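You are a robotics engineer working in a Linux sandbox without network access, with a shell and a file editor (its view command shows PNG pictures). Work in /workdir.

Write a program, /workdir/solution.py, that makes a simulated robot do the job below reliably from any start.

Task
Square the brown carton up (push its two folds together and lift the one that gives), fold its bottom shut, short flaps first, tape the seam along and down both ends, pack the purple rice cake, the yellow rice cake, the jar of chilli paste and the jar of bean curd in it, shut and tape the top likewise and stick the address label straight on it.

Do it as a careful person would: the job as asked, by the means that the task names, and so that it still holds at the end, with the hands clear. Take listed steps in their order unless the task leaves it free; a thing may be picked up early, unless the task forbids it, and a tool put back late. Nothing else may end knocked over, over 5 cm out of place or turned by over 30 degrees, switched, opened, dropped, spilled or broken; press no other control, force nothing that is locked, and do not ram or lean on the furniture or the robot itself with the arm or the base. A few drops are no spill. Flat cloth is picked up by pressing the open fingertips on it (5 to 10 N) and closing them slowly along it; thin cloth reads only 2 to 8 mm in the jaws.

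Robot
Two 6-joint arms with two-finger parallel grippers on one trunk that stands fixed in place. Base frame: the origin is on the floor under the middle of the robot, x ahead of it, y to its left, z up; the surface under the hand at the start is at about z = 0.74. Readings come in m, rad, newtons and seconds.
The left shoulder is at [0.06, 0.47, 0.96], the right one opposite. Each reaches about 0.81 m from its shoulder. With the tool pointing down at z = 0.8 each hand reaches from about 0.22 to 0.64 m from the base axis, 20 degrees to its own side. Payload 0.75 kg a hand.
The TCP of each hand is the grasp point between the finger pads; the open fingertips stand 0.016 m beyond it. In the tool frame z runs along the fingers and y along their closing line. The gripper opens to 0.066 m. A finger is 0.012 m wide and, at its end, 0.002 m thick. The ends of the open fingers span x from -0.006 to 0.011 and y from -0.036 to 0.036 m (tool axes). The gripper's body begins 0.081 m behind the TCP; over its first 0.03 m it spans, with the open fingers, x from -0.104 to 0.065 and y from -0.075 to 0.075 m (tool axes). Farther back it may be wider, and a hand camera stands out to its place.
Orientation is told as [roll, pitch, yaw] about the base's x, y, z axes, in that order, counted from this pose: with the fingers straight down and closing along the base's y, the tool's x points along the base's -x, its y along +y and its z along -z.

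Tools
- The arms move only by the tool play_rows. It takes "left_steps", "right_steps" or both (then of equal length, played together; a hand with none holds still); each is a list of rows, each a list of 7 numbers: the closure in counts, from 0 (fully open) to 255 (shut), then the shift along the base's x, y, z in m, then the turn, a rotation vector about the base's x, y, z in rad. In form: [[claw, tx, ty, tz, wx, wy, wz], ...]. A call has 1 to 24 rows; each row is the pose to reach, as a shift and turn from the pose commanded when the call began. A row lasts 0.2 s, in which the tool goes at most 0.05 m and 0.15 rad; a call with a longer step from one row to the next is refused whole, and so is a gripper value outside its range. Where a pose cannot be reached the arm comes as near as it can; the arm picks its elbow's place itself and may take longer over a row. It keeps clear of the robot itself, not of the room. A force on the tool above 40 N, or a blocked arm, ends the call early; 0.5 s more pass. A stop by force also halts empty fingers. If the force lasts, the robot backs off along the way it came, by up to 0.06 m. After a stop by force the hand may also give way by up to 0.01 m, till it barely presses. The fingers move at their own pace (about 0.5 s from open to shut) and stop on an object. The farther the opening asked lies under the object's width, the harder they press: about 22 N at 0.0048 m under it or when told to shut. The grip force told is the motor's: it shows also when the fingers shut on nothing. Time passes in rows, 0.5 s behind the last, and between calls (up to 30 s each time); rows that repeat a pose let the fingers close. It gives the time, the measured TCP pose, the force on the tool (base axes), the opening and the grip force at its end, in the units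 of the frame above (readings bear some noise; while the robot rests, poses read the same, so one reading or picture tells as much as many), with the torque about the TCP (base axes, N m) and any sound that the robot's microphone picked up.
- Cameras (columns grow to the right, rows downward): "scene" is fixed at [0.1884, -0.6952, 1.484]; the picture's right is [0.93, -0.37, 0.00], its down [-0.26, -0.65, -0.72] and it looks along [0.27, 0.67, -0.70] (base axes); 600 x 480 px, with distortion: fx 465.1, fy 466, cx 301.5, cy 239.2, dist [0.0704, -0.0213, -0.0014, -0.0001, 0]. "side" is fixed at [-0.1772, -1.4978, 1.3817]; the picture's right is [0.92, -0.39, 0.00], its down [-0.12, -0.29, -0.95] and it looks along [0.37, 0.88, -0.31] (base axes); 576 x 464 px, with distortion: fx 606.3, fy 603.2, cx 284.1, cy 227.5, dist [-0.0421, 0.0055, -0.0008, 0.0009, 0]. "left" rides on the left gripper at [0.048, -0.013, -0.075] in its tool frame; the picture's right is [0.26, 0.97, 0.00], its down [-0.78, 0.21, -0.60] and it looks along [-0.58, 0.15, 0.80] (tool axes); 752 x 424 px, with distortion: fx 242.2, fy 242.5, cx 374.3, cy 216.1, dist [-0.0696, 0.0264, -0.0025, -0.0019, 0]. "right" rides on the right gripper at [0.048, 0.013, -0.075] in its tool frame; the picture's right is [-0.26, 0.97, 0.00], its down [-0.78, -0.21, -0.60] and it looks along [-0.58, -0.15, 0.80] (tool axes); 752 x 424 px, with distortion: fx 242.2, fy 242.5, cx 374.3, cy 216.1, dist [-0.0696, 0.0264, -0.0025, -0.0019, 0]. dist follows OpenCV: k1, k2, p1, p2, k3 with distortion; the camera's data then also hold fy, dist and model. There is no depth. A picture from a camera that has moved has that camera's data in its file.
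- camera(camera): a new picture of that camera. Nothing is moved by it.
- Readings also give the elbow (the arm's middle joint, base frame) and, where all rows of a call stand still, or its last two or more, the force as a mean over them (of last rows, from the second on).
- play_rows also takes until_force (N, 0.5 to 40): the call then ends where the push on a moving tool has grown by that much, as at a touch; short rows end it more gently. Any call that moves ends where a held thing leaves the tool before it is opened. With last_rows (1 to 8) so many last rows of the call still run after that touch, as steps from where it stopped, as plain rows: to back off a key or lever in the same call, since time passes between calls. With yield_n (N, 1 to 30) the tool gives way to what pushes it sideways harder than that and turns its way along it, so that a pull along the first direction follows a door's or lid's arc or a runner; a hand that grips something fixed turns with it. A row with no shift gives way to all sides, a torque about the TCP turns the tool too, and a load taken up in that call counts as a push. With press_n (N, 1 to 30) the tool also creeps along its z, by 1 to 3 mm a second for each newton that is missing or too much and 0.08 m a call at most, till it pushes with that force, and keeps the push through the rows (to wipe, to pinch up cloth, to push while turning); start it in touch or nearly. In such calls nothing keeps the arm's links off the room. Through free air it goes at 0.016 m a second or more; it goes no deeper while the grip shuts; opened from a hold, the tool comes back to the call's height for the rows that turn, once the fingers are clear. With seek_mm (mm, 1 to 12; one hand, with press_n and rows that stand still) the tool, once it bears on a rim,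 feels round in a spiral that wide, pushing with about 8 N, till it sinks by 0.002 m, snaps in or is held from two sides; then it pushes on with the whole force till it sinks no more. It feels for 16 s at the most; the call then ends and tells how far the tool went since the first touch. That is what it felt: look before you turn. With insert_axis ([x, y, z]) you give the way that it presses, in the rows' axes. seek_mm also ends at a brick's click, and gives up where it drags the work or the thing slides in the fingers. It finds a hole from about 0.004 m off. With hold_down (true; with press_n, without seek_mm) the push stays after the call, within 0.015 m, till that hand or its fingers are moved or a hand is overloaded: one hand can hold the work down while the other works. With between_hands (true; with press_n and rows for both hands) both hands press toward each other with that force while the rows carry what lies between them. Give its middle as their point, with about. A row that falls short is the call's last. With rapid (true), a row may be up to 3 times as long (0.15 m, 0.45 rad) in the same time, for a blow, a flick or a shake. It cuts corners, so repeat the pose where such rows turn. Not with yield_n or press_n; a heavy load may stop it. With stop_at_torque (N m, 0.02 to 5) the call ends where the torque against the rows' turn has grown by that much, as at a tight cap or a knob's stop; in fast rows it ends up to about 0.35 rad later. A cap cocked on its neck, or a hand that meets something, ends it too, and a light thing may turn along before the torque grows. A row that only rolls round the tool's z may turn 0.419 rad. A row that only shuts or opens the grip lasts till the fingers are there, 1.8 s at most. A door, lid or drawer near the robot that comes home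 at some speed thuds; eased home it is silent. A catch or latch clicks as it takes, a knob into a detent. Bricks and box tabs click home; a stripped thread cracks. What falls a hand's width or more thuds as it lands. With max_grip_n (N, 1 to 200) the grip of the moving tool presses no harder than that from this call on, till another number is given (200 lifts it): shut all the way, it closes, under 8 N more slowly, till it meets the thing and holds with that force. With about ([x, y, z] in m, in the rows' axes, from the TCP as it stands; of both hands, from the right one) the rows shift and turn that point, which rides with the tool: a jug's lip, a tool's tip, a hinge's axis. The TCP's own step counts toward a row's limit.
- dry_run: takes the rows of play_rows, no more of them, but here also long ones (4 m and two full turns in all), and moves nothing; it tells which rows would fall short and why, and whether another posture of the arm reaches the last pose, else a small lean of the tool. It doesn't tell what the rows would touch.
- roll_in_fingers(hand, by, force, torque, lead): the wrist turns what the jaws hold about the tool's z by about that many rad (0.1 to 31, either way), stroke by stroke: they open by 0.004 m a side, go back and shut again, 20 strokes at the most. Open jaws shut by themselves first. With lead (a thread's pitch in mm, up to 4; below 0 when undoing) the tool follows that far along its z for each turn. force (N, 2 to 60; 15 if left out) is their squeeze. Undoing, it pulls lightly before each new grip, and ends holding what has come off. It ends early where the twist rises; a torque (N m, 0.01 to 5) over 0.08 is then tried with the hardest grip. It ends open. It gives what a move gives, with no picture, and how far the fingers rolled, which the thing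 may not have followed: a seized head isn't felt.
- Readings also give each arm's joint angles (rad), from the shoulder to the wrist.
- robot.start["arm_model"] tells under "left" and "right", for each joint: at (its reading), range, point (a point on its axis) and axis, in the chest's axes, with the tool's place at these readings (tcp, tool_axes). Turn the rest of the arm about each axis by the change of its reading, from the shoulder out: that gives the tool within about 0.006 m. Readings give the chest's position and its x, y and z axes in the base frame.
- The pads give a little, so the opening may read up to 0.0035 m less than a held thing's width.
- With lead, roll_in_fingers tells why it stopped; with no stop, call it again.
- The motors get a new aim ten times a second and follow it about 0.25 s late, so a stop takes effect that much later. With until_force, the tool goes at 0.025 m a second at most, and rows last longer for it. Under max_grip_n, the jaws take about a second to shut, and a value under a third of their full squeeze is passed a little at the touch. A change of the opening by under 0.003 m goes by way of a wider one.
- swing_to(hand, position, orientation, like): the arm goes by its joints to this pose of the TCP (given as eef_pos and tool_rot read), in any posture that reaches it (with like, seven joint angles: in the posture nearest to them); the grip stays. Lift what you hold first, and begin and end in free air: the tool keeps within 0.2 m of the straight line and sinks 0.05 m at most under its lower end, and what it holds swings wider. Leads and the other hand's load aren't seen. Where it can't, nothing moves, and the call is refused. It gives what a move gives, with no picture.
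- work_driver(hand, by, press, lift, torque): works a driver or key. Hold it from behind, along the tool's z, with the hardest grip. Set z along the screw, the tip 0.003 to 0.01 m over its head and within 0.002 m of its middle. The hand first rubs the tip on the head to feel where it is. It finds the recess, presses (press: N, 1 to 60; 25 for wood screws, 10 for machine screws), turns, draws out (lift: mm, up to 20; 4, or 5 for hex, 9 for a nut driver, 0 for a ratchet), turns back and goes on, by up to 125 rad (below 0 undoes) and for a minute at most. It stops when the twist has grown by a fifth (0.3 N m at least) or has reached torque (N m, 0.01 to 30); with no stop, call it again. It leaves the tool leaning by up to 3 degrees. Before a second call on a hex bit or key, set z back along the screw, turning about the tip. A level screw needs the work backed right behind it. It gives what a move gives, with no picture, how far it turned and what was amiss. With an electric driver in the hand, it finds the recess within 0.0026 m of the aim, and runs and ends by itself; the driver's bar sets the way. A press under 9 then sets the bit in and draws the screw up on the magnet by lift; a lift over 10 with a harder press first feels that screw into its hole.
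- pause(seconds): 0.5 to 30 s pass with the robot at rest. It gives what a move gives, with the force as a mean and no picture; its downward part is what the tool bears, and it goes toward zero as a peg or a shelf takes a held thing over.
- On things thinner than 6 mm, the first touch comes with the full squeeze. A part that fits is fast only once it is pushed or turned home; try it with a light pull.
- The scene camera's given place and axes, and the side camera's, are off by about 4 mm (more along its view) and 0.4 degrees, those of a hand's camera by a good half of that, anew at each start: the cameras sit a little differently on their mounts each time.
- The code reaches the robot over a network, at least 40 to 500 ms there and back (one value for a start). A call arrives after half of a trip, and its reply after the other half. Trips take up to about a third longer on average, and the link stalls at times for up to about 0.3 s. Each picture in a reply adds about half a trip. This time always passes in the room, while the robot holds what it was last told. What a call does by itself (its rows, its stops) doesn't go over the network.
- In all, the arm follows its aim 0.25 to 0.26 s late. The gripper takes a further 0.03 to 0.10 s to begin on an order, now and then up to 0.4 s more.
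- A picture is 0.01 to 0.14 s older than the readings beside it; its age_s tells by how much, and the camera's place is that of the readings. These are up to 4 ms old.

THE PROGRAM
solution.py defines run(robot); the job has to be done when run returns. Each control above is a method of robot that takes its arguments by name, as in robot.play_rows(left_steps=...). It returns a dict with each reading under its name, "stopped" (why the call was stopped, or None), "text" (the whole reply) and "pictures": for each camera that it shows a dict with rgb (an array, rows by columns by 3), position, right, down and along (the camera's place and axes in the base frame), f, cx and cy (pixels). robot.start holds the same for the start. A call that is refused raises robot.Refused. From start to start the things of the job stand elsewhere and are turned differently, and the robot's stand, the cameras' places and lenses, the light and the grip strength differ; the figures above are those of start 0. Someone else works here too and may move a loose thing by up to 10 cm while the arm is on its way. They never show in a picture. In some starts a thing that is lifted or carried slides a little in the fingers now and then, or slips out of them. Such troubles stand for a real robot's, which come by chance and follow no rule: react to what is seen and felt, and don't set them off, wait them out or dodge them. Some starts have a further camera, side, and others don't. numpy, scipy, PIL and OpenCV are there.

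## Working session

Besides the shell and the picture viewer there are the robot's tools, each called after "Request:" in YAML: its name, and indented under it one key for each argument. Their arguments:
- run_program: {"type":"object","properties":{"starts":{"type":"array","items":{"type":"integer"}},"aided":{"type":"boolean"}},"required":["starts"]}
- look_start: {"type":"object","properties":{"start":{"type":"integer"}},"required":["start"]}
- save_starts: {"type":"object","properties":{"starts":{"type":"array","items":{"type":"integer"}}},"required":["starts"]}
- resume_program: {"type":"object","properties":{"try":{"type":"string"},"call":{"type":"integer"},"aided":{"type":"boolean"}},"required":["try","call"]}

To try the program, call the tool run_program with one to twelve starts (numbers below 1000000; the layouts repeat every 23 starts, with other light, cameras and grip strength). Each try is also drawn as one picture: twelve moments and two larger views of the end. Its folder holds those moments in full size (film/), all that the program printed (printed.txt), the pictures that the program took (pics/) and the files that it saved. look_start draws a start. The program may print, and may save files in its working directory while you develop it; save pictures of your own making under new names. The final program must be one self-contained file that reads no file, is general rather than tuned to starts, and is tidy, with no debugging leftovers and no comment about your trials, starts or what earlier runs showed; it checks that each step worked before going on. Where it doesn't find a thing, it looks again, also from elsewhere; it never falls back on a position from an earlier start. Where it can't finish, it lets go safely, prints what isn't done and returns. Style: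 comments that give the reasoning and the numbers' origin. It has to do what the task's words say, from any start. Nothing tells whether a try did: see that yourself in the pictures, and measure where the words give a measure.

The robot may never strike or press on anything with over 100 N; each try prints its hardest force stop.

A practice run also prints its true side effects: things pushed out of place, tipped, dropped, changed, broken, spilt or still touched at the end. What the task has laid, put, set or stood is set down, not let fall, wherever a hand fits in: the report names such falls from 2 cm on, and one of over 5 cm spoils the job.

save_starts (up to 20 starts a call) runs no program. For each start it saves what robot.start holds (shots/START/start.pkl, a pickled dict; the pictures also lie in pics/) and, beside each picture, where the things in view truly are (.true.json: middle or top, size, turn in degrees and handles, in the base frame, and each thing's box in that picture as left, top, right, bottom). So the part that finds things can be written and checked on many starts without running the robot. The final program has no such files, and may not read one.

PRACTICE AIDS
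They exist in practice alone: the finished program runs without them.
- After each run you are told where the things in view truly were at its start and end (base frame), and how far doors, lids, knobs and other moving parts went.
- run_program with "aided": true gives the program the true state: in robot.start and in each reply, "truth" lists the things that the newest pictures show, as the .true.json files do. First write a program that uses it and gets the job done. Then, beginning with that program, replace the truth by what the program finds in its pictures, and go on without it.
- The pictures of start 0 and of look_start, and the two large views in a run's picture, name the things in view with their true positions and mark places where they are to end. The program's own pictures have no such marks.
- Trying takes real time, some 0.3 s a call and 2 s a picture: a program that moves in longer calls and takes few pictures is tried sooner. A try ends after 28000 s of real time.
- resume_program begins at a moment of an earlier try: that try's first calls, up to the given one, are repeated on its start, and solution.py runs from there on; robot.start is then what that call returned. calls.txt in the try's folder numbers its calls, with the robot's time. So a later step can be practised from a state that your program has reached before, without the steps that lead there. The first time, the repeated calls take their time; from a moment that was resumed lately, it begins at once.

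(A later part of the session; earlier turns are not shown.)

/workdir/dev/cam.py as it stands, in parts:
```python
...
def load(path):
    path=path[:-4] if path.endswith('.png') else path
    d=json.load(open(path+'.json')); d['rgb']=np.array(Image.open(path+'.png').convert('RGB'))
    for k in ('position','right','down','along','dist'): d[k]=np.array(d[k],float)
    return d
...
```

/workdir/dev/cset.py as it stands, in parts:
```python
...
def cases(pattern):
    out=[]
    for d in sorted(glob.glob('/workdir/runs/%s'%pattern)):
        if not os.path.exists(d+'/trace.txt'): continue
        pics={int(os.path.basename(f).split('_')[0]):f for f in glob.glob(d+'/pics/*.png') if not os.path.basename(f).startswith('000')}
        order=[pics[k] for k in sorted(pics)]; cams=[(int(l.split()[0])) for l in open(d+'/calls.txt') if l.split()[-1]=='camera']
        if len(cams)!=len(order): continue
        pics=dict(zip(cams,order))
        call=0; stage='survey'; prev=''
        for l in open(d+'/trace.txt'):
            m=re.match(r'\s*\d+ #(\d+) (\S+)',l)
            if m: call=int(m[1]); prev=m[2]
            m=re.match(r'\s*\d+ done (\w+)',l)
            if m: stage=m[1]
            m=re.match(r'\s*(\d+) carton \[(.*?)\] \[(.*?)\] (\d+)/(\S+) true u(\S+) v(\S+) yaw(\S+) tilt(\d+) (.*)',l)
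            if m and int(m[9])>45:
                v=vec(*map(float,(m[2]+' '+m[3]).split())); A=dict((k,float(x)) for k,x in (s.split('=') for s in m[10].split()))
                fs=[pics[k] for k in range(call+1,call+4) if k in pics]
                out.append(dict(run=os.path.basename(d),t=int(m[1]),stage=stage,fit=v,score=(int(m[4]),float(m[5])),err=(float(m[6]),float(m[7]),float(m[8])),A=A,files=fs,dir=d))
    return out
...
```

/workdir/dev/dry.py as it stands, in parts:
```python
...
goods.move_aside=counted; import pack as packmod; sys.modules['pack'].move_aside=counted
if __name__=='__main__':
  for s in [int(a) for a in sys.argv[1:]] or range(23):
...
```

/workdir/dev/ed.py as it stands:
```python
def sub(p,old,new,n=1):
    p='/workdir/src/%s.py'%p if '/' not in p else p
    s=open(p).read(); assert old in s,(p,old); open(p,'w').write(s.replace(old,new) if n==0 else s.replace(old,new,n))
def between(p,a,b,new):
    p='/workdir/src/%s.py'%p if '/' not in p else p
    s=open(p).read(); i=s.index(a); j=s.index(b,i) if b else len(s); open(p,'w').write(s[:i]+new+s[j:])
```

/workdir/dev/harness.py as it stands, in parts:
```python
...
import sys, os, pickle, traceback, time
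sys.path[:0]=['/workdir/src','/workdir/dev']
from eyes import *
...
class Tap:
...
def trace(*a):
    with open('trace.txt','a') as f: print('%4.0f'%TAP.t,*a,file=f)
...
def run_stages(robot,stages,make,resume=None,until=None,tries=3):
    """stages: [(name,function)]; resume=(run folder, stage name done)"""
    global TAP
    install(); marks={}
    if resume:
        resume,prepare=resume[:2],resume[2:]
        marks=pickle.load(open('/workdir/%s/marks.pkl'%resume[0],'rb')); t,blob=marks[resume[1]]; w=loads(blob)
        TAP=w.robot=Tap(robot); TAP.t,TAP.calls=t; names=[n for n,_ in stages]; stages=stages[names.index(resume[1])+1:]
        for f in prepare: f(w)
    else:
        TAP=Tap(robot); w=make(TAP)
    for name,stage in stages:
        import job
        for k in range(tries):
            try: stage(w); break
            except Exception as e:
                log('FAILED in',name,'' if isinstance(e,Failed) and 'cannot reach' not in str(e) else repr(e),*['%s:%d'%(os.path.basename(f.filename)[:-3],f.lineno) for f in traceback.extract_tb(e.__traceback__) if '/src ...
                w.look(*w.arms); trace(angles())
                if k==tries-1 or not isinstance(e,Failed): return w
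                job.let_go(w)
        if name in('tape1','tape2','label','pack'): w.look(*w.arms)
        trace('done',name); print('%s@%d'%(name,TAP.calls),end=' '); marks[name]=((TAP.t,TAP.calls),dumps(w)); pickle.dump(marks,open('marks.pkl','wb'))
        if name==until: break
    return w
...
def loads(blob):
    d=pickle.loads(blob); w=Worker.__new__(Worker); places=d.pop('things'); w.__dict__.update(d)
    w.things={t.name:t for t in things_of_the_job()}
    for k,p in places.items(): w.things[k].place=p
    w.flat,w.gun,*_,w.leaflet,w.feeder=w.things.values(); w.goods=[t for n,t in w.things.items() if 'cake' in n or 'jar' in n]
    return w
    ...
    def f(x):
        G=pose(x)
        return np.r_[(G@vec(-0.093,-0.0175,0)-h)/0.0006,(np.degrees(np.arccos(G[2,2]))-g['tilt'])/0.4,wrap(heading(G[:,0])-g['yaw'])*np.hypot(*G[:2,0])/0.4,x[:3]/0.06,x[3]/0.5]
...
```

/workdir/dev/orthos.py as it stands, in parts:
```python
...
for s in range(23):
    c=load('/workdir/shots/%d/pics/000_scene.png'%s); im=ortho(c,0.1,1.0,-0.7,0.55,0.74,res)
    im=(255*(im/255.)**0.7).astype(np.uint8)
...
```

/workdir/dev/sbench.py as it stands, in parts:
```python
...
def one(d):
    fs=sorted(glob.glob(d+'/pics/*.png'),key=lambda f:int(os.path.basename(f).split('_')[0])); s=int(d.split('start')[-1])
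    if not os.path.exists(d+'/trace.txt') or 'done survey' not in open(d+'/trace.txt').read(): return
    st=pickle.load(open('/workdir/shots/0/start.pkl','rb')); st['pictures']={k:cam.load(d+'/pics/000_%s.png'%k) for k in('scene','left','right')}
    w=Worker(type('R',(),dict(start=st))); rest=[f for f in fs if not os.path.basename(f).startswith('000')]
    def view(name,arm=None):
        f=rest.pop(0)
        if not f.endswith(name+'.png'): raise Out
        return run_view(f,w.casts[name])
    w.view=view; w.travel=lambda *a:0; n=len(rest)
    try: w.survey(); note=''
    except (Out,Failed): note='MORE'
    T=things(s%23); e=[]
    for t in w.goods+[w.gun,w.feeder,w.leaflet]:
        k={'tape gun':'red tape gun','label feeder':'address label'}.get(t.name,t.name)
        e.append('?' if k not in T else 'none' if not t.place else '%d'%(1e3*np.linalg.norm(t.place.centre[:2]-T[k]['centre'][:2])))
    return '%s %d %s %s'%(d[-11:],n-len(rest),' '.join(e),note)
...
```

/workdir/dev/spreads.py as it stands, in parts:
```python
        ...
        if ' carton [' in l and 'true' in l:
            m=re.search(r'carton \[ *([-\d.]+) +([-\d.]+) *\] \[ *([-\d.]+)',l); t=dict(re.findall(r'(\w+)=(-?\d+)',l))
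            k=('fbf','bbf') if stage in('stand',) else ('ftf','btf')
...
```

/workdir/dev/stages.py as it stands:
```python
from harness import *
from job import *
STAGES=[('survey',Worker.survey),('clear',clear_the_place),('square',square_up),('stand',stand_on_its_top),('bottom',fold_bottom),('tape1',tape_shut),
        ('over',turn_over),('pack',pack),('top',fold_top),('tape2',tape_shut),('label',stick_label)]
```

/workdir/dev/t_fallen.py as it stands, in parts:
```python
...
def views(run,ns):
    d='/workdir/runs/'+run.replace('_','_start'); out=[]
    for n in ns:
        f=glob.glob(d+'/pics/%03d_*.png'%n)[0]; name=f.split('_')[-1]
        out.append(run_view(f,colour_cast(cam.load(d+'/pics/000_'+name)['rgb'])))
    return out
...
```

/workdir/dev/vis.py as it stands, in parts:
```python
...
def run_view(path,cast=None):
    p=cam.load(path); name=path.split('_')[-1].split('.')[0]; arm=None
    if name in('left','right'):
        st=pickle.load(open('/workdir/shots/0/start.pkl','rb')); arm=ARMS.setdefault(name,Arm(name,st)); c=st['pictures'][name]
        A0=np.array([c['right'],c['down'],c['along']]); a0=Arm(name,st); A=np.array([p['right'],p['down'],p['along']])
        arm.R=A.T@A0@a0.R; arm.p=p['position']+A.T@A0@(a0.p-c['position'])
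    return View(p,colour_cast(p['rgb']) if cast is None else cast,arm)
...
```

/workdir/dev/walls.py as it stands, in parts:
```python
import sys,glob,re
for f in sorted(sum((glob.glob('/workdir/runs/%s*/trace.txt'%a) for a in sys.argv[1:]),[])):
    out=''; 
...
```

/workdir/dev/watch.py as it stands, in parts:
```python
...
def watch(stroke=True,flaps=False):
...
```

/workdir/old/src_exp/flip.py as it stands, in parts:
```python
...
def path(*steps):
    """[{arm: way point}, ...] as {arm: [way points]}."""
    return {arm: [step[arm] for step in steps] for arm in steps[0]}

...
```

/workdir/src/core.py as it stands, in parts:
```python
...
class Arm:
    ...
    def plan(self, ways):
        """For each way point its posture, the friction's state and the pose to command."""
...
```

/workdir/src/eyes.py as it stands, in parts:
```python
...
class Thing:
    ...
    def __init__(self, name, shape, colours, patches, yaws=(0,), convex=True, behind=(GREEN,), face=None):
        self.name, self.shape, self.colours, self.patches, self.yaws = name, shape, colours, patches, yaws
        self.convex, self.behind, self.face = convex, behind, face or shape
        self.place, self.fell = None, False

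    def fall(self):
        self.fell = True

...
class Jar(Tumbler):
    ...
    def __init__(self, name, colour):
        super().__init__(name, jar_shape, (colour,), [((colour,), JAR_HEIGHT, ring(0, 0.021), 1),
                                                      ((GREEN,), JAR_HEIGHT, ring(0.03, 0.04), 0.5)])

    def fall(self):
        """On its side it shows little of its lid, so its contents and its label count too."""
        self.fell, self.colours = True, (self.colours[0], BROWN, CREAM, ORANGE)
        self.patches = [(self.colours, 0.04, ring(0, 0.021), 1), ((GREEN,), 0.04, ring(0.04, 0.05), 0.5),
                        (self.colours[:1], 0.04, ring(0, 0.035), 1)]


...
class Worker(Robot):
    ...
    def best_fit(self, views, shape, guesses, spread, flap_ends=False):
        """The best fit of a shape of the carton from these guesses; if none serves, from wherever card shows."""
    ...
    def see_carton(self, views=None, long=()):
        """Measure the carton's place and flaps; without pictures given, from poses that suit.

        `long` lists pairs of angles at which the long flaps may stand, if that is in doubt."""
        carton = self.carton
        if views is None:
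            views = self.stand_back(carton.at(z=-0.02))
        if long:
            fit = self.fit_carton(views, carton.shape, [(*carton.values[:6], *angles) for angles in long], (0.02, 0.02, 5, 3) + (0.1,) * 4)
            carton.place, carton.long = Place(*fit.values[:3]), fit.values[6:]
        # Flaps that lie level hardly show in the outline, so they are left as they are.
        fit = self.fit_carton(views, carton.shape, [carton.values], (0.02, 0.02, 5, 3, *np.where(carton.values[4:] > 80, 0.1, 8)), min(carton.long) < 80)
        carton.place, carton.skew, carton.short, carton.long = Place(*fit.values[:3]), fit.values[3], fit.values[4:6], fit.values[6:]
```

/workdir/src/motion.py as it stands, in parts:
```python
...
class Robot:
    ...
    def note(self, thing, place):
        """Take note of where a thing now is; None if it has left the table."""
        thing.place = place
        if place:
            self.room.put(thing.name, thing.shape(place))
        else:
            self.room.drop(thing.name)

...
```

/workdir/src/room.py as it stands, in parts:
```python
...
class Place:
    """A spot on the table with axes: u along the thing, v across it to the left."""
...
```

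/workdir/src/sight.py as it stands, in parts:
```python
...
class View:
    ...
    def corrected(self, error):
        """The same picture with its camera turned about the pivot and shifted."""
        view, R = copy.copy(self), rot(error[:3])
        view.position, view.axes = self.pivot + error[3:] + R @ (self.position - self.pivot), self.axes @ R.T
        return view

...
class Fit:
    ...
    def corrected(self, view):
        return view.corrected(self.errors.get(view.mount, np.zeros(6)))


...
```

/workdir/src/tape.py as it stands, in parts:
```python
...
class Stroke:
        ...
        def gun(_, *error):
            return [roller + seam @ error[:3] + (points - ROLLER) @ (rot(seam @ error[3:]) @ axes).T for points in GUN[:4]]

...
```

```bash
cd /workdir && cat > dev/t_long.py <<'E'
"""offline: which hypothesis for the long flaps wins"""
import sys,glob,os,re; sys.path[:0]=['/workdir/dev','/workdir/src']
from vis import *
import harness
from eyes import *
def cases(run):
    d='/workdir/runs/'+run
    cams=[(int(l.split()[0]),float(l.split()[1])) for l in open(d+'/calls.txt') if 'camera' in l]
    fs=sorted([f for f in glob.glob(d+'/pics/*.png') if not os.path.basename(f).startswith('000')],key=lambda f:int(os.path.basename(f).split('_')[0]))
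    if len(fs)!=len(cams): print(run,'mismatch',len(fs),len(cams)); return
    L=[l for l in open(d+'/trace.txt') if re.match(r' *\d+ carton \[',l)]
    for l,l2 in zip(L,L[1:]):
        if l.split()[0]!=l2.split()[0]: continue
        t=float(l.split()[0]); v=[float(x) for x in re.findall(r'-?\d+\.\d*',l.split(']')[0]+l.split(']')[1])]
        if len(v)<8 or v[4]<80: continue
        k=[i for i in range(len(fs)-2) if [f.split('_')[-1] for f in fs[i:i+3]]==['scene.png','left.png','right.png'] and abs(cams[i][1]-t)<4]
        if not k: continue
        a=dict(re.findall(r'(\w+)=(-?\d+)',l)); top='tf' if any(x.startswith('done over') or 'done over' in x for x in open(d+'/trace.txt') if float(x.split()[0])<t) else 'bf'
        yield d,t,v,fs[k[0]:k[0]+3],(a.get('f'+top),a.get('b'+top)),top
def worker(d,top):
    m=pickle.load(open(d+'/marks.pkl','rb')); return harness.loads(m['over' if top=='tf' else 'stand'][1])
if __name__=='__main__':
  for run in sys.argv[1:]:
    for d,t,v,fs,true,top in list(cases(run.replace('_','_start')))[:7]:
        w=worker(d,top); V=[run_view(f,w.casts[f.split('_')[-1][:-4]]) for f in fs]; V[0]=V[0].corrected(w.scene_error)
        c=w.carton; out=''
        for ang in ((52,52),(90,90),(52,0),(0,52)):
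            g=(*v[:4],90,90,*ang); a=w.best_fit(V,c.shape,[g],(0.02,0.02,5,3)+(0.1,)*4); b=w.best_fit(V,c.shape,[g],(0.02,0.02,5,3)+(0.1,)*2+(3,3),True)
            out+=' | %d,%d %d/%.2f %d/%.2f'%(*ang,a.support,a.agreement,b.support,b.agreement)
        print(run,int(t),true,out,flush=True)
E
timeout 560 python3 dev/t_long.py 091_59 088_41 088_36 091_60; cat /tmp/dryall.txt
```

```text
091_59 533 ('53', '53')  | 52,52 413/0.89 571/0.85 | 90,90 407/0.79 463/0.66 | 52,0 389/0.82 506/0.72 | 0,52 417/0.84 511/0.73
091_59 738 ('90', '90')  | 52,52 356/0.79 367/0.71 | 90,90 406/0.88 406/0.86 | 52,0 375/0.81 380/0.72 | 0,52 363/0.82 367/0.72
091_59 1011 ('52', '53')  | 52,52 405/0.92 550/0.89 | 90,90 376/0.80 442/0.66 | 52,0 431/0.92 491/0.75 | 0,52 341/0.77 448/0.72
091_59 1053 ('52', '53')  | 52,52 418/0.94 558/0.89 | 90,90 382/0.79 422/0.63 | 52,0 440/0.92 492/0.75 | 0,52 352/0.78 457/0.73
091_59 1093 ('52', '53')  | 52,52 414/0.93 556/0.89 | 90,90 377/0.79 414/0.63 | 52,0 437/0.92 500/0.76 | 0,52 350/0.78 462/0.74
091_59 1142 ('52', '53')  | 52,52 413/0.93 546/0.89 | 90,90 380/0.79 413/0.63 | 52,0 437/0.92 487/0.76 | 0,52 348/0.77 452/0.73
091_59 1182 ('52', '53')  | 52,52 414/0.93 559/0.90 | 90,90 379/0.79 406/0.62 | 52,0 433/0.91 493/0.76 | 0,52 349/0.78 448/0.73
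088_41 515 ('53', '53')  | 52,52 376/0.88 579/0.88 | 90,90 328/0.74 377/0.61 | 52,0 364/0.84 431/0.65 | 0,52 303/0.74 478/0.71
088_41 567 ('53', '53')  | 52,52 374/0.88 554/0.85 | 90,90 333/0.73 413/0.62 | 52,0 372/0.86 448/0.68 | 0,52 327/0.75 463/0.71
088_41 615 ('54', '53')  | 52,52 387/0.88 566/0.86 | 90,90 343/0.74 413/0.62 | 52,0 381/0.86 461/0.68 | 0,52 336/0.75 477/0.70
088_41 644 ('54', '53')  | 52,52 389/0.89 580/0.86 | 90,90 347/0.75 428/0.65 | 52,0 384/0.86 466/0.70 | 0,52 340/0.75 480/0.72
088_41 691 ('54', '53')  | 52,52 390/0.89 588/0.88 | 90,90 344/0.75 433/0.65 | 52,0 381/0.86 456/0.68 | 0,52 337/0.75 490/0.71
088_36 375 ('53', '53')  | 52,52 362/0.89 527/0.84 | 90,90 370/0.80 447/0.67 | 52,0 359/0.84 469/0.70 | 0,52 364/0.81 490/0.73
088_36 490 ('90', '90')  | 52,52 287/0.84 336/0.70 | 90,90 309/0.91 376/0.80 | 52,0 296/0.87 300/0.67 | 0,52 284/0.86 322/0.68
088_36 540 ('90', '90')  | 52,52 288/0.79 304/0.71 | 90,90 350/0.93 376/0.81 | 52,0 319/0.85 330/0.72 | 0,52 308/0.86 334/0.72
088_36 745 ('90', '90')  | 52,52 300/0.82 319/0.73 | 90,90 336/0.91 346/0.76 | 52,0 312/0.86 326/0.75 | 0,52 310/0.87 329/0.73
088_36 1046 ('53', '53')  | 52,52 514/0.99 682/0.94 | 90,90 447/0.85 510/0.71 | 52,0 494/0.95 556/0.76 | 0,52 451/0.86 574/0.79
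088_36 1089 ('53', '53')  | 52,52 524/1.00 697/0.93 | 90,90 457/0.85 507/0.69 | 52,0 504/0.95 572/0.76 | 0,52 456/0.86 599/0.80
088_36 1308 ('90', '90')  | 52,52 447/0.88 470/0.81 | 90,90 505/0.99 534/0.92 | 52,0 464/0.91 477/0.82 | 0,52 466/0.88 485/0.80
091_60 367 ('34', '2')  | 52,52 235/0.47 359/0.56 | 90,90 204/0.41 310/0.48 | 52,0 347/0.78 490/0.82 | 0,52 195/0.43 399/0.67
091_60 408 ('53', '53')  | 52,52 387/0.93 567/0.89 | 90,90 331/0.77 386/0.63 | 52,0 376/0.92 454/0.72 | 0,52 329/0.78 482/0.75
091_60 525 ('53', '52')  | 52,52 353/0.96 528/0.91 | 90,90 300/0.79 337/0.59 | 52,0 328/0.84 422/0.70 | 0,52 303/0.81 426/0.73
091_60 629 ('53', '52')  | 52,52 323/0.97 508/0.92 | 90,90 269/0.77 313/0.57 | 52,0 291/0.88 391/0.71 | 0,52 292/0.86 407/0.73
0 t=951 flat [  0.432  -0.122 -95.   ] 11 pack -0.025 route drag_by_flap r 12 | stand_on_its_top/r/slab -18
1 t=981 flat [   0.42   -0.1  -100.  ] 12 pack -0.025 route drag_by_flap r 15 | stand_on_its_top/r/slab -18
2 t=944 flat [  0.445  -0.205 -95.   ] 2 pack -0.075 | pick/l/feeder -12
3 t=924 flat [  0.445  -0.1   -95.   ] 11 pack -0.025 route drag_by_flap r 15 |
4 t=950 flat [   0.42    -0.077 -100.   ] 12 pack -0.025 route drag_by_flap r 12 |
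5 t=943 flat [  0.445  -0.13  -90.   ] 16 pack -0.025 route drag_by_flap r 15 | stand_on_its_top/l/slab -11 stand_on_its_top/r/slab -11
6 t=961 flat [  0.445  -0.13  -90.   ] 16 pack -0.025 | stand_on_its_top/r/slab -9
7 t=972 flat [  0.445  -0.085 -85.   ] 12 pack -0.025 route drag_by_flap r 14 |
8 t=943 flat [  0.445  -0.107 -95.   ] 11 pack -0.025 route drag_by_flap r 15 |
9 t=941 flat [   0.432   -0.107 -100.   ] 16 pack -0.025 route drag_by_flap r 12 |
10 t=974 flat [   0.432   -0.137 -100.   ] 12 pack -0.025 route drag_by_flap r 15 |
11 t=937 flat [  0.42   -0.077 -85.   ] 3 pack -0.025 |
12 t=968 flat [  0.42   -0.122 -85.   ] 7 pack -0.025 route drag_by_flap r 12 | stand_on_its_top/r/slab -18
13 t=960 flat [   0.42    -0.077 -100.   ] 6 pack -0.025 |
14 t=942 flat [  0.445  -0.13  -90.   ] 16 pack -0.025 route drag_by_flap r 15 | stand_on_its_top/l/slab -11 stand_on_its_top/r/slab -11
15 t=968 flat [  0.432  -0.107 -90.   ] 13 pack -0.025 route drag_by_flap r 12 |
16 t=930 flat [   0.42   -0.1  -100.  ] 10 pack -0.025 route drag_by_flap r 12 | stand_on_its_top/l/slab -18
17 t=955 flat [   0.42    -0.077 -100.   ] 7 pack -0.025 |
18 t=935 flat [  0.432  -0.107 -95.   ] 11 pack -0.025 route drag_by_flap r 12 | stand_on_its_top/l/slab -18
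19 t=947 flat [   0.432   -0.122 -100.   ] 11 pack -0.025 |
20 t=914 flat [  0.432  -0.1   -90.   ] 11 pack -0.025 route drag_by_flap r 15 |
21 t=938 flat [  0.432  -0.137 -95.   ] 13 pack -0.025 route drag_by_flap r 12 | stand_on_its_top/r/slab -18
22 t=952 flat [  0.445  -0.077 -85.   ] 12 pack -0.025 route drag_by_flap r 15 | stand_on_its_top/l/slab -18
```

```bash
cd /workdir && python3 - <<'E'
import sys; sys.path.insert(0,'dev')
from ed import *
sub('eyes',"""for angles in long], (0.02, 0.02, 5, 3) + (0.1,) * 4)""","""for angles in long], (0.02, 0.02, 5, 3, 0.1, 0.1, 3, 3), True)""")
E
grep -n "for angles in long" src/eyes.py; grep -nE "#(54[0-9]|55[0-9]|56[0-2]) |left the|slip|FAILED" runs/091_start57/trace.txt | cut -c1-200 | head -30; sed -n 548,560p runs/091_start57/calls.txt; cat src/motion.py
```

```text
382:            fit = self.fit_carton(views, carton.shape, [(*carton.values[:6], *angles) for angles in long], (0.02, 0.02, 5, 3, 0.1, 0.1, 3, 3), True)
37:  67 ! pick:154 stopped in row 3 (left hand): the held thing left the tool; the commanded pose is now the measured one
40:  67 FAILED in clear  goods:205 goods:193 goods:154
486:1091 #541 draw_tape:267 l p331.5,26.5,921.2 e0,-1,2 F1,-1,1 w66
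487:1093 #542 draw_tape:268 l p329.8,27.7,884.5 e-2,1,-3 F1,0,4 w66
488:1094 #543 hold:199 l p328.3,25.8,857.2 e-3,-1,0 F0,0,12 w65
489:1096 #544 hold:200 l p328.4,25.8,856.8 e-3,-1,1 F0,0,16 w65
490:1099 ! draw_tape:271 stopped in row 11 (right hand): the held thing left the tool; the commanded pose is now the measured one
492:1099 #545 draw_tape:271 r p551.4,-238.0,1051.5 e0,0,0 F4,1,0 w0
493:1099 FAILED in tape2  tape:317 tape:271
496:1102 #549 let_go:14 l p323.0,28.0,876.7 e0,0,1 F-2,2,5 w66
497:1104 #550 let_go:14 l p296.0,40.7,979.6 e3,-4,7 F1,-1,-2 w66
498:1105 #551 let_go:14 r p547.8,-244.5,1066.8 e-3,-3,14 F2,1,1 w30
499:1108 #552 let_go:14 r p533.0,-257.7,1176.9 e-2,-3,19 F-3,-2,-3 w30
500:1111 #553 stand_back:283 l p405.8,-15.4,845.9 e1,-9,11 F-1,0,-2 w66 | r p410.0,-6.6,857.2 e5,-1,23 F2,2,2 w66
501:1112 #554 stand_back:283 l p408.6,-8.4,841.9 e4,-2,7 F2,-2,2 w66
502:1113 #555 stand_back:283 r p406.9,-4.2,846.5 e2,2,12 F0,0,2 w66
505:1119 #559 find_again:276 r p549.3,-259.5,740.7 e1,-1,1 F-2,-1,-2 w66
507:1124 #562 find_again:276 r p401.1,-303.4,741.2 e1,-3,1 F2,0,1 w66
540:1204 FAILED in tape2  tape:316 tape:72 tape:48 eyes:279
559:1236 FAILED in tape2  tape:316 tape:72 tape:48 eyes:279
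548 1099.9 s camera
549 1101.5 s play_rows
550 1103.9 s play_rows
551 1105.3 s play_rows
552 1107.8 s play_rows
553 1110.8 s play_rows
554 1111.9 s play_rows
555 1113.0 s play_rows
556 1113.5 s camera
557 1113.9 s camera
558 1114.4 s camera
559 1119.1 s play_rows
560 1119.6 s camera
from room import *

# ---------------------------------------------------------------- moving

class Robot:
    """Moves both arms through way points, with the joints' give and friction allowed for."""

    def __init__(self, robot):
        self.robot, self.room = robot, Room()
        self.left, self.right = Arm("left", robot.start), Arm("right", robot.start)
        self.arms = (self.left, self.right)

    def read(self, reply):
        for arm in self.arms:
            arm.read(reply)

    def note(self, thing, place):
        """Take note of where a thing now is; None if it has left the table."""
        thing.place = place
        if place:
            self.room.put(thing.name, thing.shape(place))
        else:
            self.room.drop(thing.name)

    def move(self, paths, step=0.03, swing=0.1, hold=0, **options):
        """Play the paths, at most `step` m and `swing` rad a row.

        Returns False where the robot stopped the move."""
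        paths = listed(paths)
        ways = {arm: [arm.goal] for arm in paths}
        for targets in zip(*paths.values()):
            pairs = [(ways[arm][-1], target) for arm, target in zip(paths, targets)]
            count = int(np.ceil(max(max(np.linalg.norm(b.p - a.p) / step, np.linalg.norm(rotvec(b.R @ a.R.T)) / swing,
                                        np.linalg.norm(b.push - a.push) / 5, 1) for a, b in pairs)))
            for arm, (a, b) in zip(paths, pairs):
                ways[arm] += [a.toward(b, k / count) for k in range(1, count + 1)]
        plans = {arm: arm.plan(ways[arm][1:] + ways[arm][-1:] * hold) for arm in paths}
        rows = self.split_long_rows(plans)
        calls = -(-len(rows) // 24)
        for part in np.array_split(np.arange(len(rows)), calls):
            steps = {arm.name + "_steps": [] for arm in paths}
            for k in part:
                for arm, (way, _, _, (p, R)) in zip(paths, rows[k]):
                    arm.gap = arm.gap if way.gap is None else way.gap
                    steps[arm.name + "_steps"].append([float(value) for value in (
                        255 * (1 - arm.gap / FULL_OPENING), *(p - arm.command[0]), *rotvec(R @ arm.command[1].T))])
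            reply = self.robot.play_rows(**steps, **options)
            self.read(reply)
            for arm, row in zip(paths, rows[part[-1]]):
                arm.goal, arm.q_goal, arm.slack, arm.command = row
            if reply["stopped"]:
                for arm in self.arms:
                    arm.rebase()
            for arm in self.arms:
                # Everything that is carried is at least 0.02 m thick.
                if arm.held and arm.width < 0.008:
                    self.note(arm.held, Place(*arm.point(arm.load[1])[:2], arm.held.place.yaw))
                    arm.held.fall()
                    arm.empty()
                    raise Slipped("the %s hand lost what it held" % arm.name)
            if reply["stopped"]:
                return False
        return True

    @staticmethod
    def split_long_rows(plans):
        """Rows for all arms, with further ones put in where the commands lie too far apart."""
        rows, before = [], [arm.command for arm in plans]
        for row in zip(*plans.values()):
            count = int(np.ceil(max(max(np.linalg.norm(p - p0) / 0.048, np.linalg.norm(rotvec(R @ R0.T)) / 0.145, 1)
                                    for (p0, R0), (_, _, _, (p, R)) in zip(before, row))))
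            for t in np.arange(1, count + 1) / count:
                rows.append([(*state, (p0 + (p - p0) * t, slerp(R0, R, t)))
                             for (p0, R0), (*state, (p, R)) in zip(before, row)])
            before = [entry[3] for entry in row]
        return rows

    def go(self, paths, within=None, **options):
        """A move through free air; with `within` (m) it is corrected until it is that near."""
        paths = listed(paths)
        if not self.move(paths, **options):
            raise Failed("a hand met something on its way")
        for arm in paths:
            if arm.adrift:
                p, R = arm.command
                arm.command, arm.adrift = (p + arm.p - arm.goal.p, arm.R @ arm.goal.R.T @ R), False
                self.move({arm: arm.goal})
        for _ in range(3 if within else 0):
            off = [arm for arm in paths if np.linalg.norm(arm.behind()) > within]
            if not off:
                break
            for arm in off:
                if np.linalg.norm(arm.p - arm.goal.p) > 0.016:
                    raise Failed("the %s hand is held up on its way" % arm.name)
                error = arm.q_goal - arm.q
                if abs(arm.q[4]) < 0.3:
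                    error[[3, 5]] = 0
                # A joint that stopped short needs a longer lead; one that overshot leads the other way.
                short = error * arm.slack > 0
                arm.bias = np.clip(arm.bias + error * np.where(short, 1.0, 0.5), -0.02, 0.02)
                arm.q_goal = arm.q_goal - error
            self.move({arm: arm.goal for arm in off})

    def grip(self, arm, gap, **options):
        self.move({arm: arm.goal.moved(gap=gap)}, hold=2, **options)

    def travel(self, ways, pace=1.0):
        """A wide move, {arm: way point}, by the joints and over whatever stands in between."""
        for arm in self.arms:
            if arm not in ways:
                self.room.put("other arm", arm_shape(arm))
        routes = {arm: self.room.route(arm, way) for arm, way in ways.items()}
        self.room.drop("other arm")
        paths = {arm: [] for arm in ways}
        for leg in range(3):
            count = int(np.ceil(max(np.abs(q[leg + 1] - q[leg]).max() for q in routes.values()) / 0.2))
            for arm, q in routes.items():
                paths[arm] += [Way(*arm.fk(between)[:2]) for between in np.linspace(q[leg], q[leg + 1], count + 1)[1:]]
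                arm.bias = np.zeros(6)
        self.go({arm: paths[arm][:-1] + [way] for arm, way in ways.items()}, step=0.045 * pace, swing=0.14 * pace)

    def bear(self, ways, reach):
        """Press on surfaces whose places are known only within `reach`, with the way points' pushes.

        A soft arm comes to rest on the surface whatever it was told, so its way point is moved to
        there until the two agree, or until a held tool begins to pry the fingers apart.
        Returns, for each arm, how far along its push the way point went."""
        shifts = dict.fromkeys(ways, 0.0)
        widest = {arm: arm.width + 0.0013 if arm.held else np.inf for arm in ways}
        for _ in range(6):
            self.move({arm: way.moved(unit(way.push) * shifts[arm]) for arm, way in ways.items()}, step=0.006)
            ahead = {arm: -arm.behind() @ unit(way.push) * (arm.width < widest[arm]) for arm, way in ways.items()}
            shifts = {arm: shifts[arm] + ahead[arm] for arm in ways}
            if max(map(abs, shifts.values())) > reach:
                break
            if max(map(abs, ahead.values())) < 0.003:
                return shifts
        raise Failed("a hand finds nothing to bear on")

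    def withdraw(self):
        """Both hands stop pushing and come back along their fingers and up; empty ones open a little first."""
        def back(arm, distance, up):
            return Way(arm.p - arm.R[:, 2] * distance + Z * up, arm.R, gap=None if arm.held else max(arm.gap, 0.03))

        for arm in self.arms:
            for paths in ([back(arm, 0, 0)] * 3, [back(arm, 0.03, 0.01), back(arm, 0.05, 0.06)]):
                try:
                    self.move({arm: paths}, step=0.015)
                except Failed:
                    break
```

```bash
cd /workdir && sed -n '/^class Arm/,$p' src/core.py; grep -nE "#(34[0-9]|35[0-9]) |left the|slip|FAILED" runs/091_start61/trace.txt | cut -c1-200 | head -16
```

```text
class Arm:
    """One arm's readings, its kinematics and what it must be told to stand at a way point."""

    def __init__(self, name, start):
        self.name = name
        self.side = 1.0 if name == "left" else -1.0
        self.shoulder = vec(0.06, 0.47 * self.side, 0.96)
        self.empty()
        self.bias = np.zeros(6)                 # what the spring model misses, learnt on the way
        self.twist = 0.0                        # degrees by which the hand is found to be turned about the vertical
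        self.read(start)
        self.gap = FULL_OPENING
        self.rebase()
        # At rest the arm already hangs below its command by the sag.
        self.command = self.fk(self.q + self.sag(self.q, self.goal))[:2]
        self.slack, self.adrift = np.zeros(6), False

    def carry(self, thing, weight, centre, points):
        """Take note of a load: its weight, its centre and the points that span it, in the tool frame."""
        self.held, self.load, self.carried = thing, (weight, centre), np.column_stack([points, np.zeros(len(points))])

    def empty(self):
        self.carry(None, 0.0, np.zeros(3), np.zeros((0, 3)))

    def read(self, reply):
        self.p = vec(*reply[self.name + "_eef_pos"])
        self.R = Rotation.from_euler("xyz", reply[self.name + "_tool_rot"]).as_matrix() @ DOWN
        self.force = vec(*reply[self.name + "_wrist_force"])
        self.torque = vec(*reply[self.name + "_wrist_torque"])
        self.width = reply[self.name + "_grip_width"]
        joints = np.delete(reply[self.name + "_joint angles"], 2)
        self.q = self.nearest(self.p, self.R, joints, margin=-0.1)
        if self.q is None or np.abs(self.q - joints).max() > 0.05:
            self.q = joints

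    def rebase(self):
        """After a stop the command lies near the measured pose; the next free move tells how near."""
        self.command, self.adrift = (self.p, self.R), True
        self.goal, self.q_goal = Way(self.p, self.R), self.q
        self.slack = np.clip(-self.sag(self.q, self.goal), -DEAD_BAND, DEAD_BAND)

    def point(self, local):
        return self.p + self.R @ local

    def behind(self):
        """By how much the hand has stayed behind its way point."""
        return self.goal.at - self.point(self.goal.point)

    def fk(self, q):
        """TCP, tool axes, the joints' places and the joints' axes."""
        s = -self.side
        R0 = rot(Z * s * q[0])
        R1 = R0 @ rot(Y * q[1])
        R2 = R1 @ rot(Y * q[2])
        R3 = R2 @ rot(Z * s * q[3])
        R = R3 @ rot(Y * q[4]) @ rot(Z * s * q[5])
        elbow = self.shoulder + R1 @ UPPER_ARM
        wrist = elbow + R2[:, 2] * FOREARM
        places = np.array([self.shoulder, self.shoulder, elbow, wrist, wrist, wrist])
        axes = np.array([Z * s, R0[:, 1], R0[:, 1], R2[:, 2] * s, R3[:, 1], R[:, 2] * s])
        return wrist + R[:, 2] * HAND, R, places, axes

    def ik(self, p, R, margin=0.0):
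        """The postures (elbow up, wrist bent either way) that reach the pose."""
        s = -self.side
        w = p - R[:, 2] * HAND - self.shoulder
        upper, offset = np.linalg.norm(UPPER_ARM), np.arctan2(UPPER_ARM[0], UPPER_ARM[2])
        c = (w @ w - upper ** 2 - FOREARM ** 2) / (2 * upper * FOREARM)
        if abs(c) > 1:
            return []
        bend, swing = np.arccos(c), np.arctan2(w[1], w[0])
        q1 = np.arctan2(np.hypot(w[0], w[1]), w[2]) - offset - np.arctan2(
            FOREARM * np.sin(bend), upper + FOREARM * c)
        M = (rot(Z * swing) @ rot(Y * (q1 + bend + offset))).T @ R
        postures = [vec(s * swing, q1, bend + offset, s * np.arctan2(k * M[1, 2], k * M[0, 2]),
                        k * np.arccos(np.clip(M[2, 2], -1, 1)), s * np.arctan2(k * M[2, 1], -k * M[2, 0]))
                    for k in (1, -1)]
        # A change of the pose moves the shoulder's pitch about a third as much as the other joints.
        margin = margin * vec(1, 0.35, 1, 1, 1, 1)
        return [q for q in postures if np.all(q > JOINT_LOW + margin) and np.all(q < JOINT_HIGH - margin)]

    def nearest(self, p, R, like, margin=0.0):
        return min(self.ik(p, R, margin), key=lambda q: np.abs(q - like).sum(), default=None)

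    def posture(self, way, margin=0.0):
        """The posture with the wrist bent forward, which leaves its joints the most room."""
        for q in self.ik(way.p, way.R, margin):
            if q[4] > 1.5 * margin:
                return q
        raise Failed("the %s hand cannot reach %s" % (self.name, np.round(way.p, 3)))

    def postures(self, ways, margin=0.0):
        """Such postures for as many of the way points as the arm can follow without a jump."""
        postures = []
        with contextlib.suppress(Failed):
            for q in (self.posture(way, margin) for way in ways):
                if postures and np.abs(q - postures[-1]).max() > 0.6:
                    break
                postures.append(q)
        return np.array(postures)

    def eased(self, way):
        """The way point with the hand leant toward the shoulder, by up to 20 degrees, if the arm is too short."""
        axis, R = np.cross(way.p - way.R[:, 2] * HAND - way.at, self.shoulder - way.at), way.R
        for degrees in np.arange(0.5, 20.1, 0.5):
            wrist = way.at - R @ (way.point + Z * HAND) - self.shoulder
            from_elbow = vec(np.hypot(*wrist[:2]), wrist[2]) - LOWEST_ELBOW
            if np.linalg.norm(wrist) < REACH and (min(from_elbow[0], -from_elbow[1]) < 0 or np.linalg.norm(from_elbow) < FOREARM):
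                break
            R = turn(axis, degrees) @ way.R
        return Way(way.at, R, way.point, way.push, way.gap)

    def sag(self, q, way):
        """How far the joints give under the arm's weight, the load and the push."""
        p, R, places, axes = self.fk(q)

        def torques(force, at):
            return np.einsum("ij,ij->i", np.cross(axes, at - places), force[None])

        hand, fore, upper = LINK_WEIGHTS
        moment = torques(Z * hand, p) + torques(way.push, p + R @ way.point)
        moment += torques(Z * self.load[0], p + R @ self.load[1])
        moment[:3] += torques(Z * (fore - hand), places[3])[:3]
        moment[:2] += torques(Z * (upper - fore), places[2])[:2]
        return moment / STIFFNESS

    def plan(self, ways):
        """For each way point its posture, the friction's state and the pose to command."""
        q, slack, plan = self.q_goal, self.slack, []
        for way in map(self.eased, ways):
            new = self.nearest(way.p, way.R, q)
            # Near a straight wrist joints 4 and 6 may swing against each other; elsewhere a jump
            # means that a joint has run out of its range.
            if new is None or np.abs(new - q).max() > (0.7 if abs(q[4]) > 0.3 else 2.0):
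                raise Failed("the %s hand cannot reach %s" % (self.name, np.round(way.p, 3)))
            slack = np.clip(slack + 4 * (new - q), -DEAD_BAND, DEAD_BAND)
            q = new
            plan.append((way, q, slack, self.fk(q + slack + self.bias + self.sag(q, way))[:2]))
        return plan
295: 577 #340 take_gun:96 r p448.0,-453.0,828.4 e0,4,-1 F2,-1,-8 w22
296: 579 #341 take_gun:97 r p474.5,-454.6,868.2 e1,5,-1 F0,0,-7 w22
297: 588 ! take_gun:98 stopped in row 19 (right hand): the held thing left the tool; the commanded pose is now the measured one
299: 588 #343 take_gun:98 r p425.0,-435.8,1002.5 e0,0,0 F1,-2,0 w0
300: 588 FAILED in tape1  tape:316 tape:98
303: 590 #347 let_go:14 l p293.2,50.2,1154.1 e0,1,0 F0,-1,1 w66
304: 593 #348 let_go:14 l p285.4,66.8,1272.5 e0,2,12 F0,0,-2 w66
305: 594 #349 let_go:14 r p426.5,-431.4,1002.4 e2,4,0 F0,0,0 w30
306: 596 #350 let_go:14 r p428.6,-429.8,1120.7 e5,6,8 F-3,0,-2 w30
307: 600 #351 stand_back:283 l p385.7,-71.6,927.5 e2,-4,11 F0,-1,2 w66 | r p383.3,-61.8,925.3 e0,6,8 F1,1,0 w66
308: 600 #352 stand_back:283 l p384.2,-68.4,919.6 e1,0,3 F0,0,1 w66
309: 601 #353 stand_back:283 r p384.7,-67.5,919.7 e1,1,3 F2,2,2 w66
312: 607 #357 find_again:276 r p379.1,-444.5,742.3 e3,-1,2 F2,1,1 w66
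321: 621 FAILED in tape1  tape:316 tape:72 tape:48 eyes:279
340: 652 FAILED in tape1  tape:316 tape:72 tape:48 eyes:279
```

```bash
cd /workdir && cat > dev/fall.sh <<'E'
#!/bin/bash
# fall.sh RUN_START stage_done until x y : stub that goes on after the gun has fallen near x y
cat > /workdir/solution.py <<F
import sys; sys.path.insert(0,'/workdir/dev')
from watch import *
def run(robot):
    watch()
    def prepare(w):
        for a in w.arms:
            t=a.twist; a.__init__(a.name,robot.start); a.twist=t; a.gap=a.width
        w.plan.gun=w.plan.gun or w.gun.place
        w.note(w.gun,Place($4,$5,w.gun.place.yaw)); w.gun.fall(); log('goal',w.plan.gun.values)
    run_stages(robot,STAGES,Worker,resume=('runs/${1/_/_start}','$2',prepare),until='$3',tries=${6:-1})
F
E
chmod +x dev/fall.sh; dev/fall.sh 091_57 top tape2 0.55 -0.24
```

```text
(no output)
```

Request:
resume_program:
  try: "runs/091_start57"
  call: 552
  aided: true

```text
start 57: the program ran to its end; ended at 1110 s after 4 calls; force stops 0; side effects: none; picture: runs/092_start57/film.png
truly, at the start (base frame, m): brown carton middle [0.354, -0.01, 0.742], turned -72.0 degrees; purple rice cake middle [0.327, 0.215, 0.758], turned 73.0 degrees; brown carton inside top [0.307, -0.025, 0.828], turned -72.0 degrees; yellow rice cake middle [0.289, 0.351, 0.758], turned 104.0 degrees; jar of chilli paste middle [0.463, 0.211, 0.769], turned 165.0 degrees; jar of bean curd middle [0.542, 0.175, 0.769], turned 178.0 degrees; address label middle [0.523, 0.341, 0.815], turned -84.0 degrees; brown carton left wall middle [0.344, 0.023, 0.749], turned to 2.0 degrees (shut 90.0, open 0.0); brown carton left bottom flap middle [0.253, -0.005, 0.749], turned to 0.0 degrees (shut 90.0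, open 0.0); brown carton front bottom flap middle [0.26, -0.04, 0.742], turned to 0.0 degrees (shut 90.0, open 0.0); brown carton back wall middle [0.406, -0.172, 0.752], turned to 178.0 degrees (shut 90.0, open 0.0); brown carton left top flap middle [0.434, 0.052, 0.749], turned to 0.0 degrees (shut 90.0, open 0.0); brown carton front top flap middle [0.449, 0.02, 0.742], turned to 0.0 degrees (shut 90.0, open 0.0); brown carton back bottom flap middle [0.312, -0.202, 0.752], turned to 0.0 degrees (shut 90.0, open 0.0); brown carton back top flap middle [0.5, -0.142, 0.752], turned to 0.0 degrees (shut 90.0, open 0.0); brown carton right wall middle [0.417, -0.206, 0.745], turned to 2.0 degrees (shut 90.0, open 0.0)
truly, at the end (base frame, m): brown carton middle [0.361, -0.095, 0.797], turned 153.0 degrees; purple rice cake middle [0.345, -0.04, 0.765], turned 60.0 degrees; brown carton inside top [0.401, -0.018, 0.748], turned 153.0 degrees; yellow rice cake middle [0.386, 0.027, 0.765], turned 59.0 degrees; jar of chilli paste middle [0.453, -0.091, 0.776], turned 88.0 degrees; jar of bean curd middle [0.483, -0.015, 0.776], turned -163.0 degrees; address label middle [0.523, 0.341, 0.815], turned -84.0 degrees; brown carton right top flap middle [0.33, 0.019, 0.851], turned to 88.0 degrees (shut 90.0, open 0.0); brown carton front top flap middle [0.377, -0.065, 0.88], turned to 51.6 degrees (shut 90.0, open 0.0); brown carton back top flap middle [0.423, 0.029, 0.879], turned to 53.3 degrees (shut 90.0, open 0.0); brown carton right wall middle [0.292, 0.039, 0.797], turned to 89.3 degrees (shut 90.0, open 0.0); brown carton back wall middle [0.439, 0.06, 0.797], turned to 90.7 degrees (shut 90.0, open 0.0); brown carton left top flap middle [0.47, -0.054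, 0.851], turned to 87.9 degrees (shut 90.0, open 0.0); brown carton front bottom flap middle [0.381, -0.057, 0.742], turned to 90.0 degrees (shut 90.0, open 0.0); brown carton back bottom flap middle [0.419, 0.022, 0.742], turned to 90.0 degrees (shut 90.0, open 0.0); brown carton left wall middle [0.508, -0.074, 0.797], turned to 89.3 degrees (shut 90.0, open 0.0)
truly, parts that move: brown carton left wall turns from 90 (shut) to 0 (open) degrees: 2 at the start, 2 to 135 on the way, 89.3 at the end; brown carton left bottom flap turns from 90 (shut) to 0 (open) degrees: 0 at the start, -6 to 155.2 on the way, 89.7 at the end; brown carton front bottom flap turns from 90 (shut) to 0 (open) degrees: 0 at the start, -50.5 to 90.4 on the way, 90 at the end; brown carton back wall turns from 90 (shut) to 0 (open) degrees: 178 at the start, 45 to 178 on the way, 90.7 at the end; brown carton left top flap turns from 90 (shut) to 0 (open) degrees: 0 at the start, 0 to 91.9 on the way, 87.9 at the end; brown carton front top flap turns from 90 (shut) to 0 (open) degrees: 0 at the start, -50.4 to 90.3 on the way, 51.6 at the end; brown carton back bottom flap turns from 90 (shut) to 0 (open) degrees: 0 at the start, -46.1 to 90.3 on the way, 90 at the end; brown carton back top flap turns from 90 (shut) to 0 (open) degrees: 0 at the start, -58 to 90.3 on the way, 53.3 at the end
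1032 goal [ 0.504 -0.343  1.434]
1032 FAILED in tape2 Refused('-2.318181818181805 is not a number from 0 to 255') tape:358 fold:62 eyes:380 eyes:302
```

```bash
cd /workdir && sed -i 's/a.gap=a.width/a.gap=min(a.width,FULL_OPENING)/' dev/fall.sh; dev/fall.sh 091_57 top tape2 0.55 -0.24
```

```text
(no output)
```

Request:
resume_program:
  try: "runs/091_start57"
  call: 552
  aided: true

```text
start 57: the program ran to its end; ended at 1167 s after 28 calls; force stops 0; side effects: none; picture: runs/093_start57/film.png
truly, at the start (base frame, m): brown carton middle [0.354, -0.01, 0.742], turned -72.0 degrees; purple rice cake middle [0.327, 0.215, 0.758], turned 73.0 degrees; brown carton inside top [0.307, -0.025, 0.828], turned -72.0 degrees; yellow rice cake middle [0.289, 0.351, 0.758], turned 104.0 degrees; jar of chilli paste middle [0.463, 0.211, 0.769], turned 165.0 degrees; jar of bean curd middle [0.542, 0.175, 0.769], turned 178.0 degrees; address label middle [0.523, 0.341, 0.815], turned -84.0 degrees; brown carton left wall middle [0.344, 0.023, 0.749], turned to 2.0 degrees (shut 90.0, open 0.0); brown carton left bottom flap middle [0.253, -0.005, 0.749], turned to 0.0 degrees (shut 90.0, open 0.0); brown carton front bottom flap middle [0.26, -0.04, 0.742], turned to 0.0 degrees (shut 90.0, open 0.0); brown carton back wall middle [0.406, -0.172, 0.752], turned to 178.0 degrees (shut 90.0, open 0.0); brown carton left top flap middle [0.434, 0.052, 0.749], turned to 0.0 degrees (shut 90.0, open 0.0); brown carton front top flap middle [0.449, 0.02, 0.742], turned to 0.0 degrees (shut 90.0, open 0.0); brown carton back bottom flap middle [0.312, -0.202, 0.752], turned to 0.0 degrees (shut 90.0, open 0.0); brown carton back top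 flap middle [0.5, -0.142, 0.752], turned to 0.0 degrees (shut 90.0, open 0.0); brown carton right wall middle [0.417, -0.206, 0.745], turned to 2.0 degrees (shut 90.0, open 0.0)
truly, at the end (base frame, m): brown carton middle [0.361, -0.095, 0.797], turned 153.0 degrees; purple rice cake middle [0.345, -0.04, 0.765], turned 60.0 degrees; jar of chilli paste middle [0.453, -0.091, 0.776], turned 88.0 degrees; address label middle [0.523, 0.341, 0.815], turned -84.0 degrees; brown carton back top flap middle [0.423, 0.029, 0.879], turned to 53.3 degrees (shut 90.0, open 0.0); brown carton right top flap middle [0.33, 0.019, 0.851], turned to 88.0 degrees (shut 90.0, open 0.0); brown carton front top flap middle [0.377, -0.065, 0.88], turned to 51.6 degrees (shut 90.0, open 0.0); red tape gun middle [0.51, -0.353, 0.769], turned -1.0 degrees; brown carton right wall middle [0.292, 0.039, 0.797], turned to 89.3 degrees (shut 90.0, open 0.0); brown carton back wall middle [0.439, 0.06, 0.797], turned to 90.7 degrees (shut 90.0, open 0.0); brown carton left top flap middle [0.47, -0.054, 0.851], turned to 87.9 degrees (shut 90.0, open 0.0); brown carton left wall middle [0.508, -0.074, 0.797], turned to 89.3 degrees (shut 90.0, open 0.0); brown carton front bottom flap middle [0.381, -0.057, 0.742], turned to 90.0 degrees (shut 90.0, open 0.0); brown carton left bottom flap middle [0.47, -0.054, 0.745], turned to 89.7 degrees (shut 90.0, open 0.0)
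truly, parts that move: brown carton left wall turns from 90 (shut) to 0 (open) degrees: 2 at the start, 2 to 89.3 on the way, 89.3 at the end; brown carton left bottom flap turns from 90 (shut) to 0 (open) degrees: 0 at the start, 0 to 89.7 on the way, 89.7 at the end; brown carton front bottom flap turns from 90 (shut) to 0 (open) degrees: 0 at the start, 0 to 90 on the way, 90 at the end; brown carton back wall turns from 90 (shut) to 0 (open) degrees: 178 at the start, 90.7 to 178 on the way, 90.7 at the end; brown carton left top flap turns from 90 (shut) to 0 (open) degrees: 0 at the start, 0 to 87.9 on the way, 87.9 at the end; brown carton front top flap turns from 90 (shut) to 0 (open) degrees: 0 at the start, 0 to 51.6 on the way, 51.6 at the end; brown carton back bottom flap turns from 90 (shut) to 0 (open) degrees: 0 at the start, 0 to 0 on the way, 0 at the end; brown carton back top flap turns from 90 (shut) to 0 (open) degrees: 0 at the start, 0 to 53.3 on the way, 53.3 at the end
1032 goal [ 0.504 -0.343  1.434]
1118 find tape gun [  0.55  -0.39 156.1 ] err -4,12,-4 173/0.82
1162 (way_up_from:22) the gun lies out of reach
1162 FAILED in tape2  tape:359 tape:119 tape:22
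```

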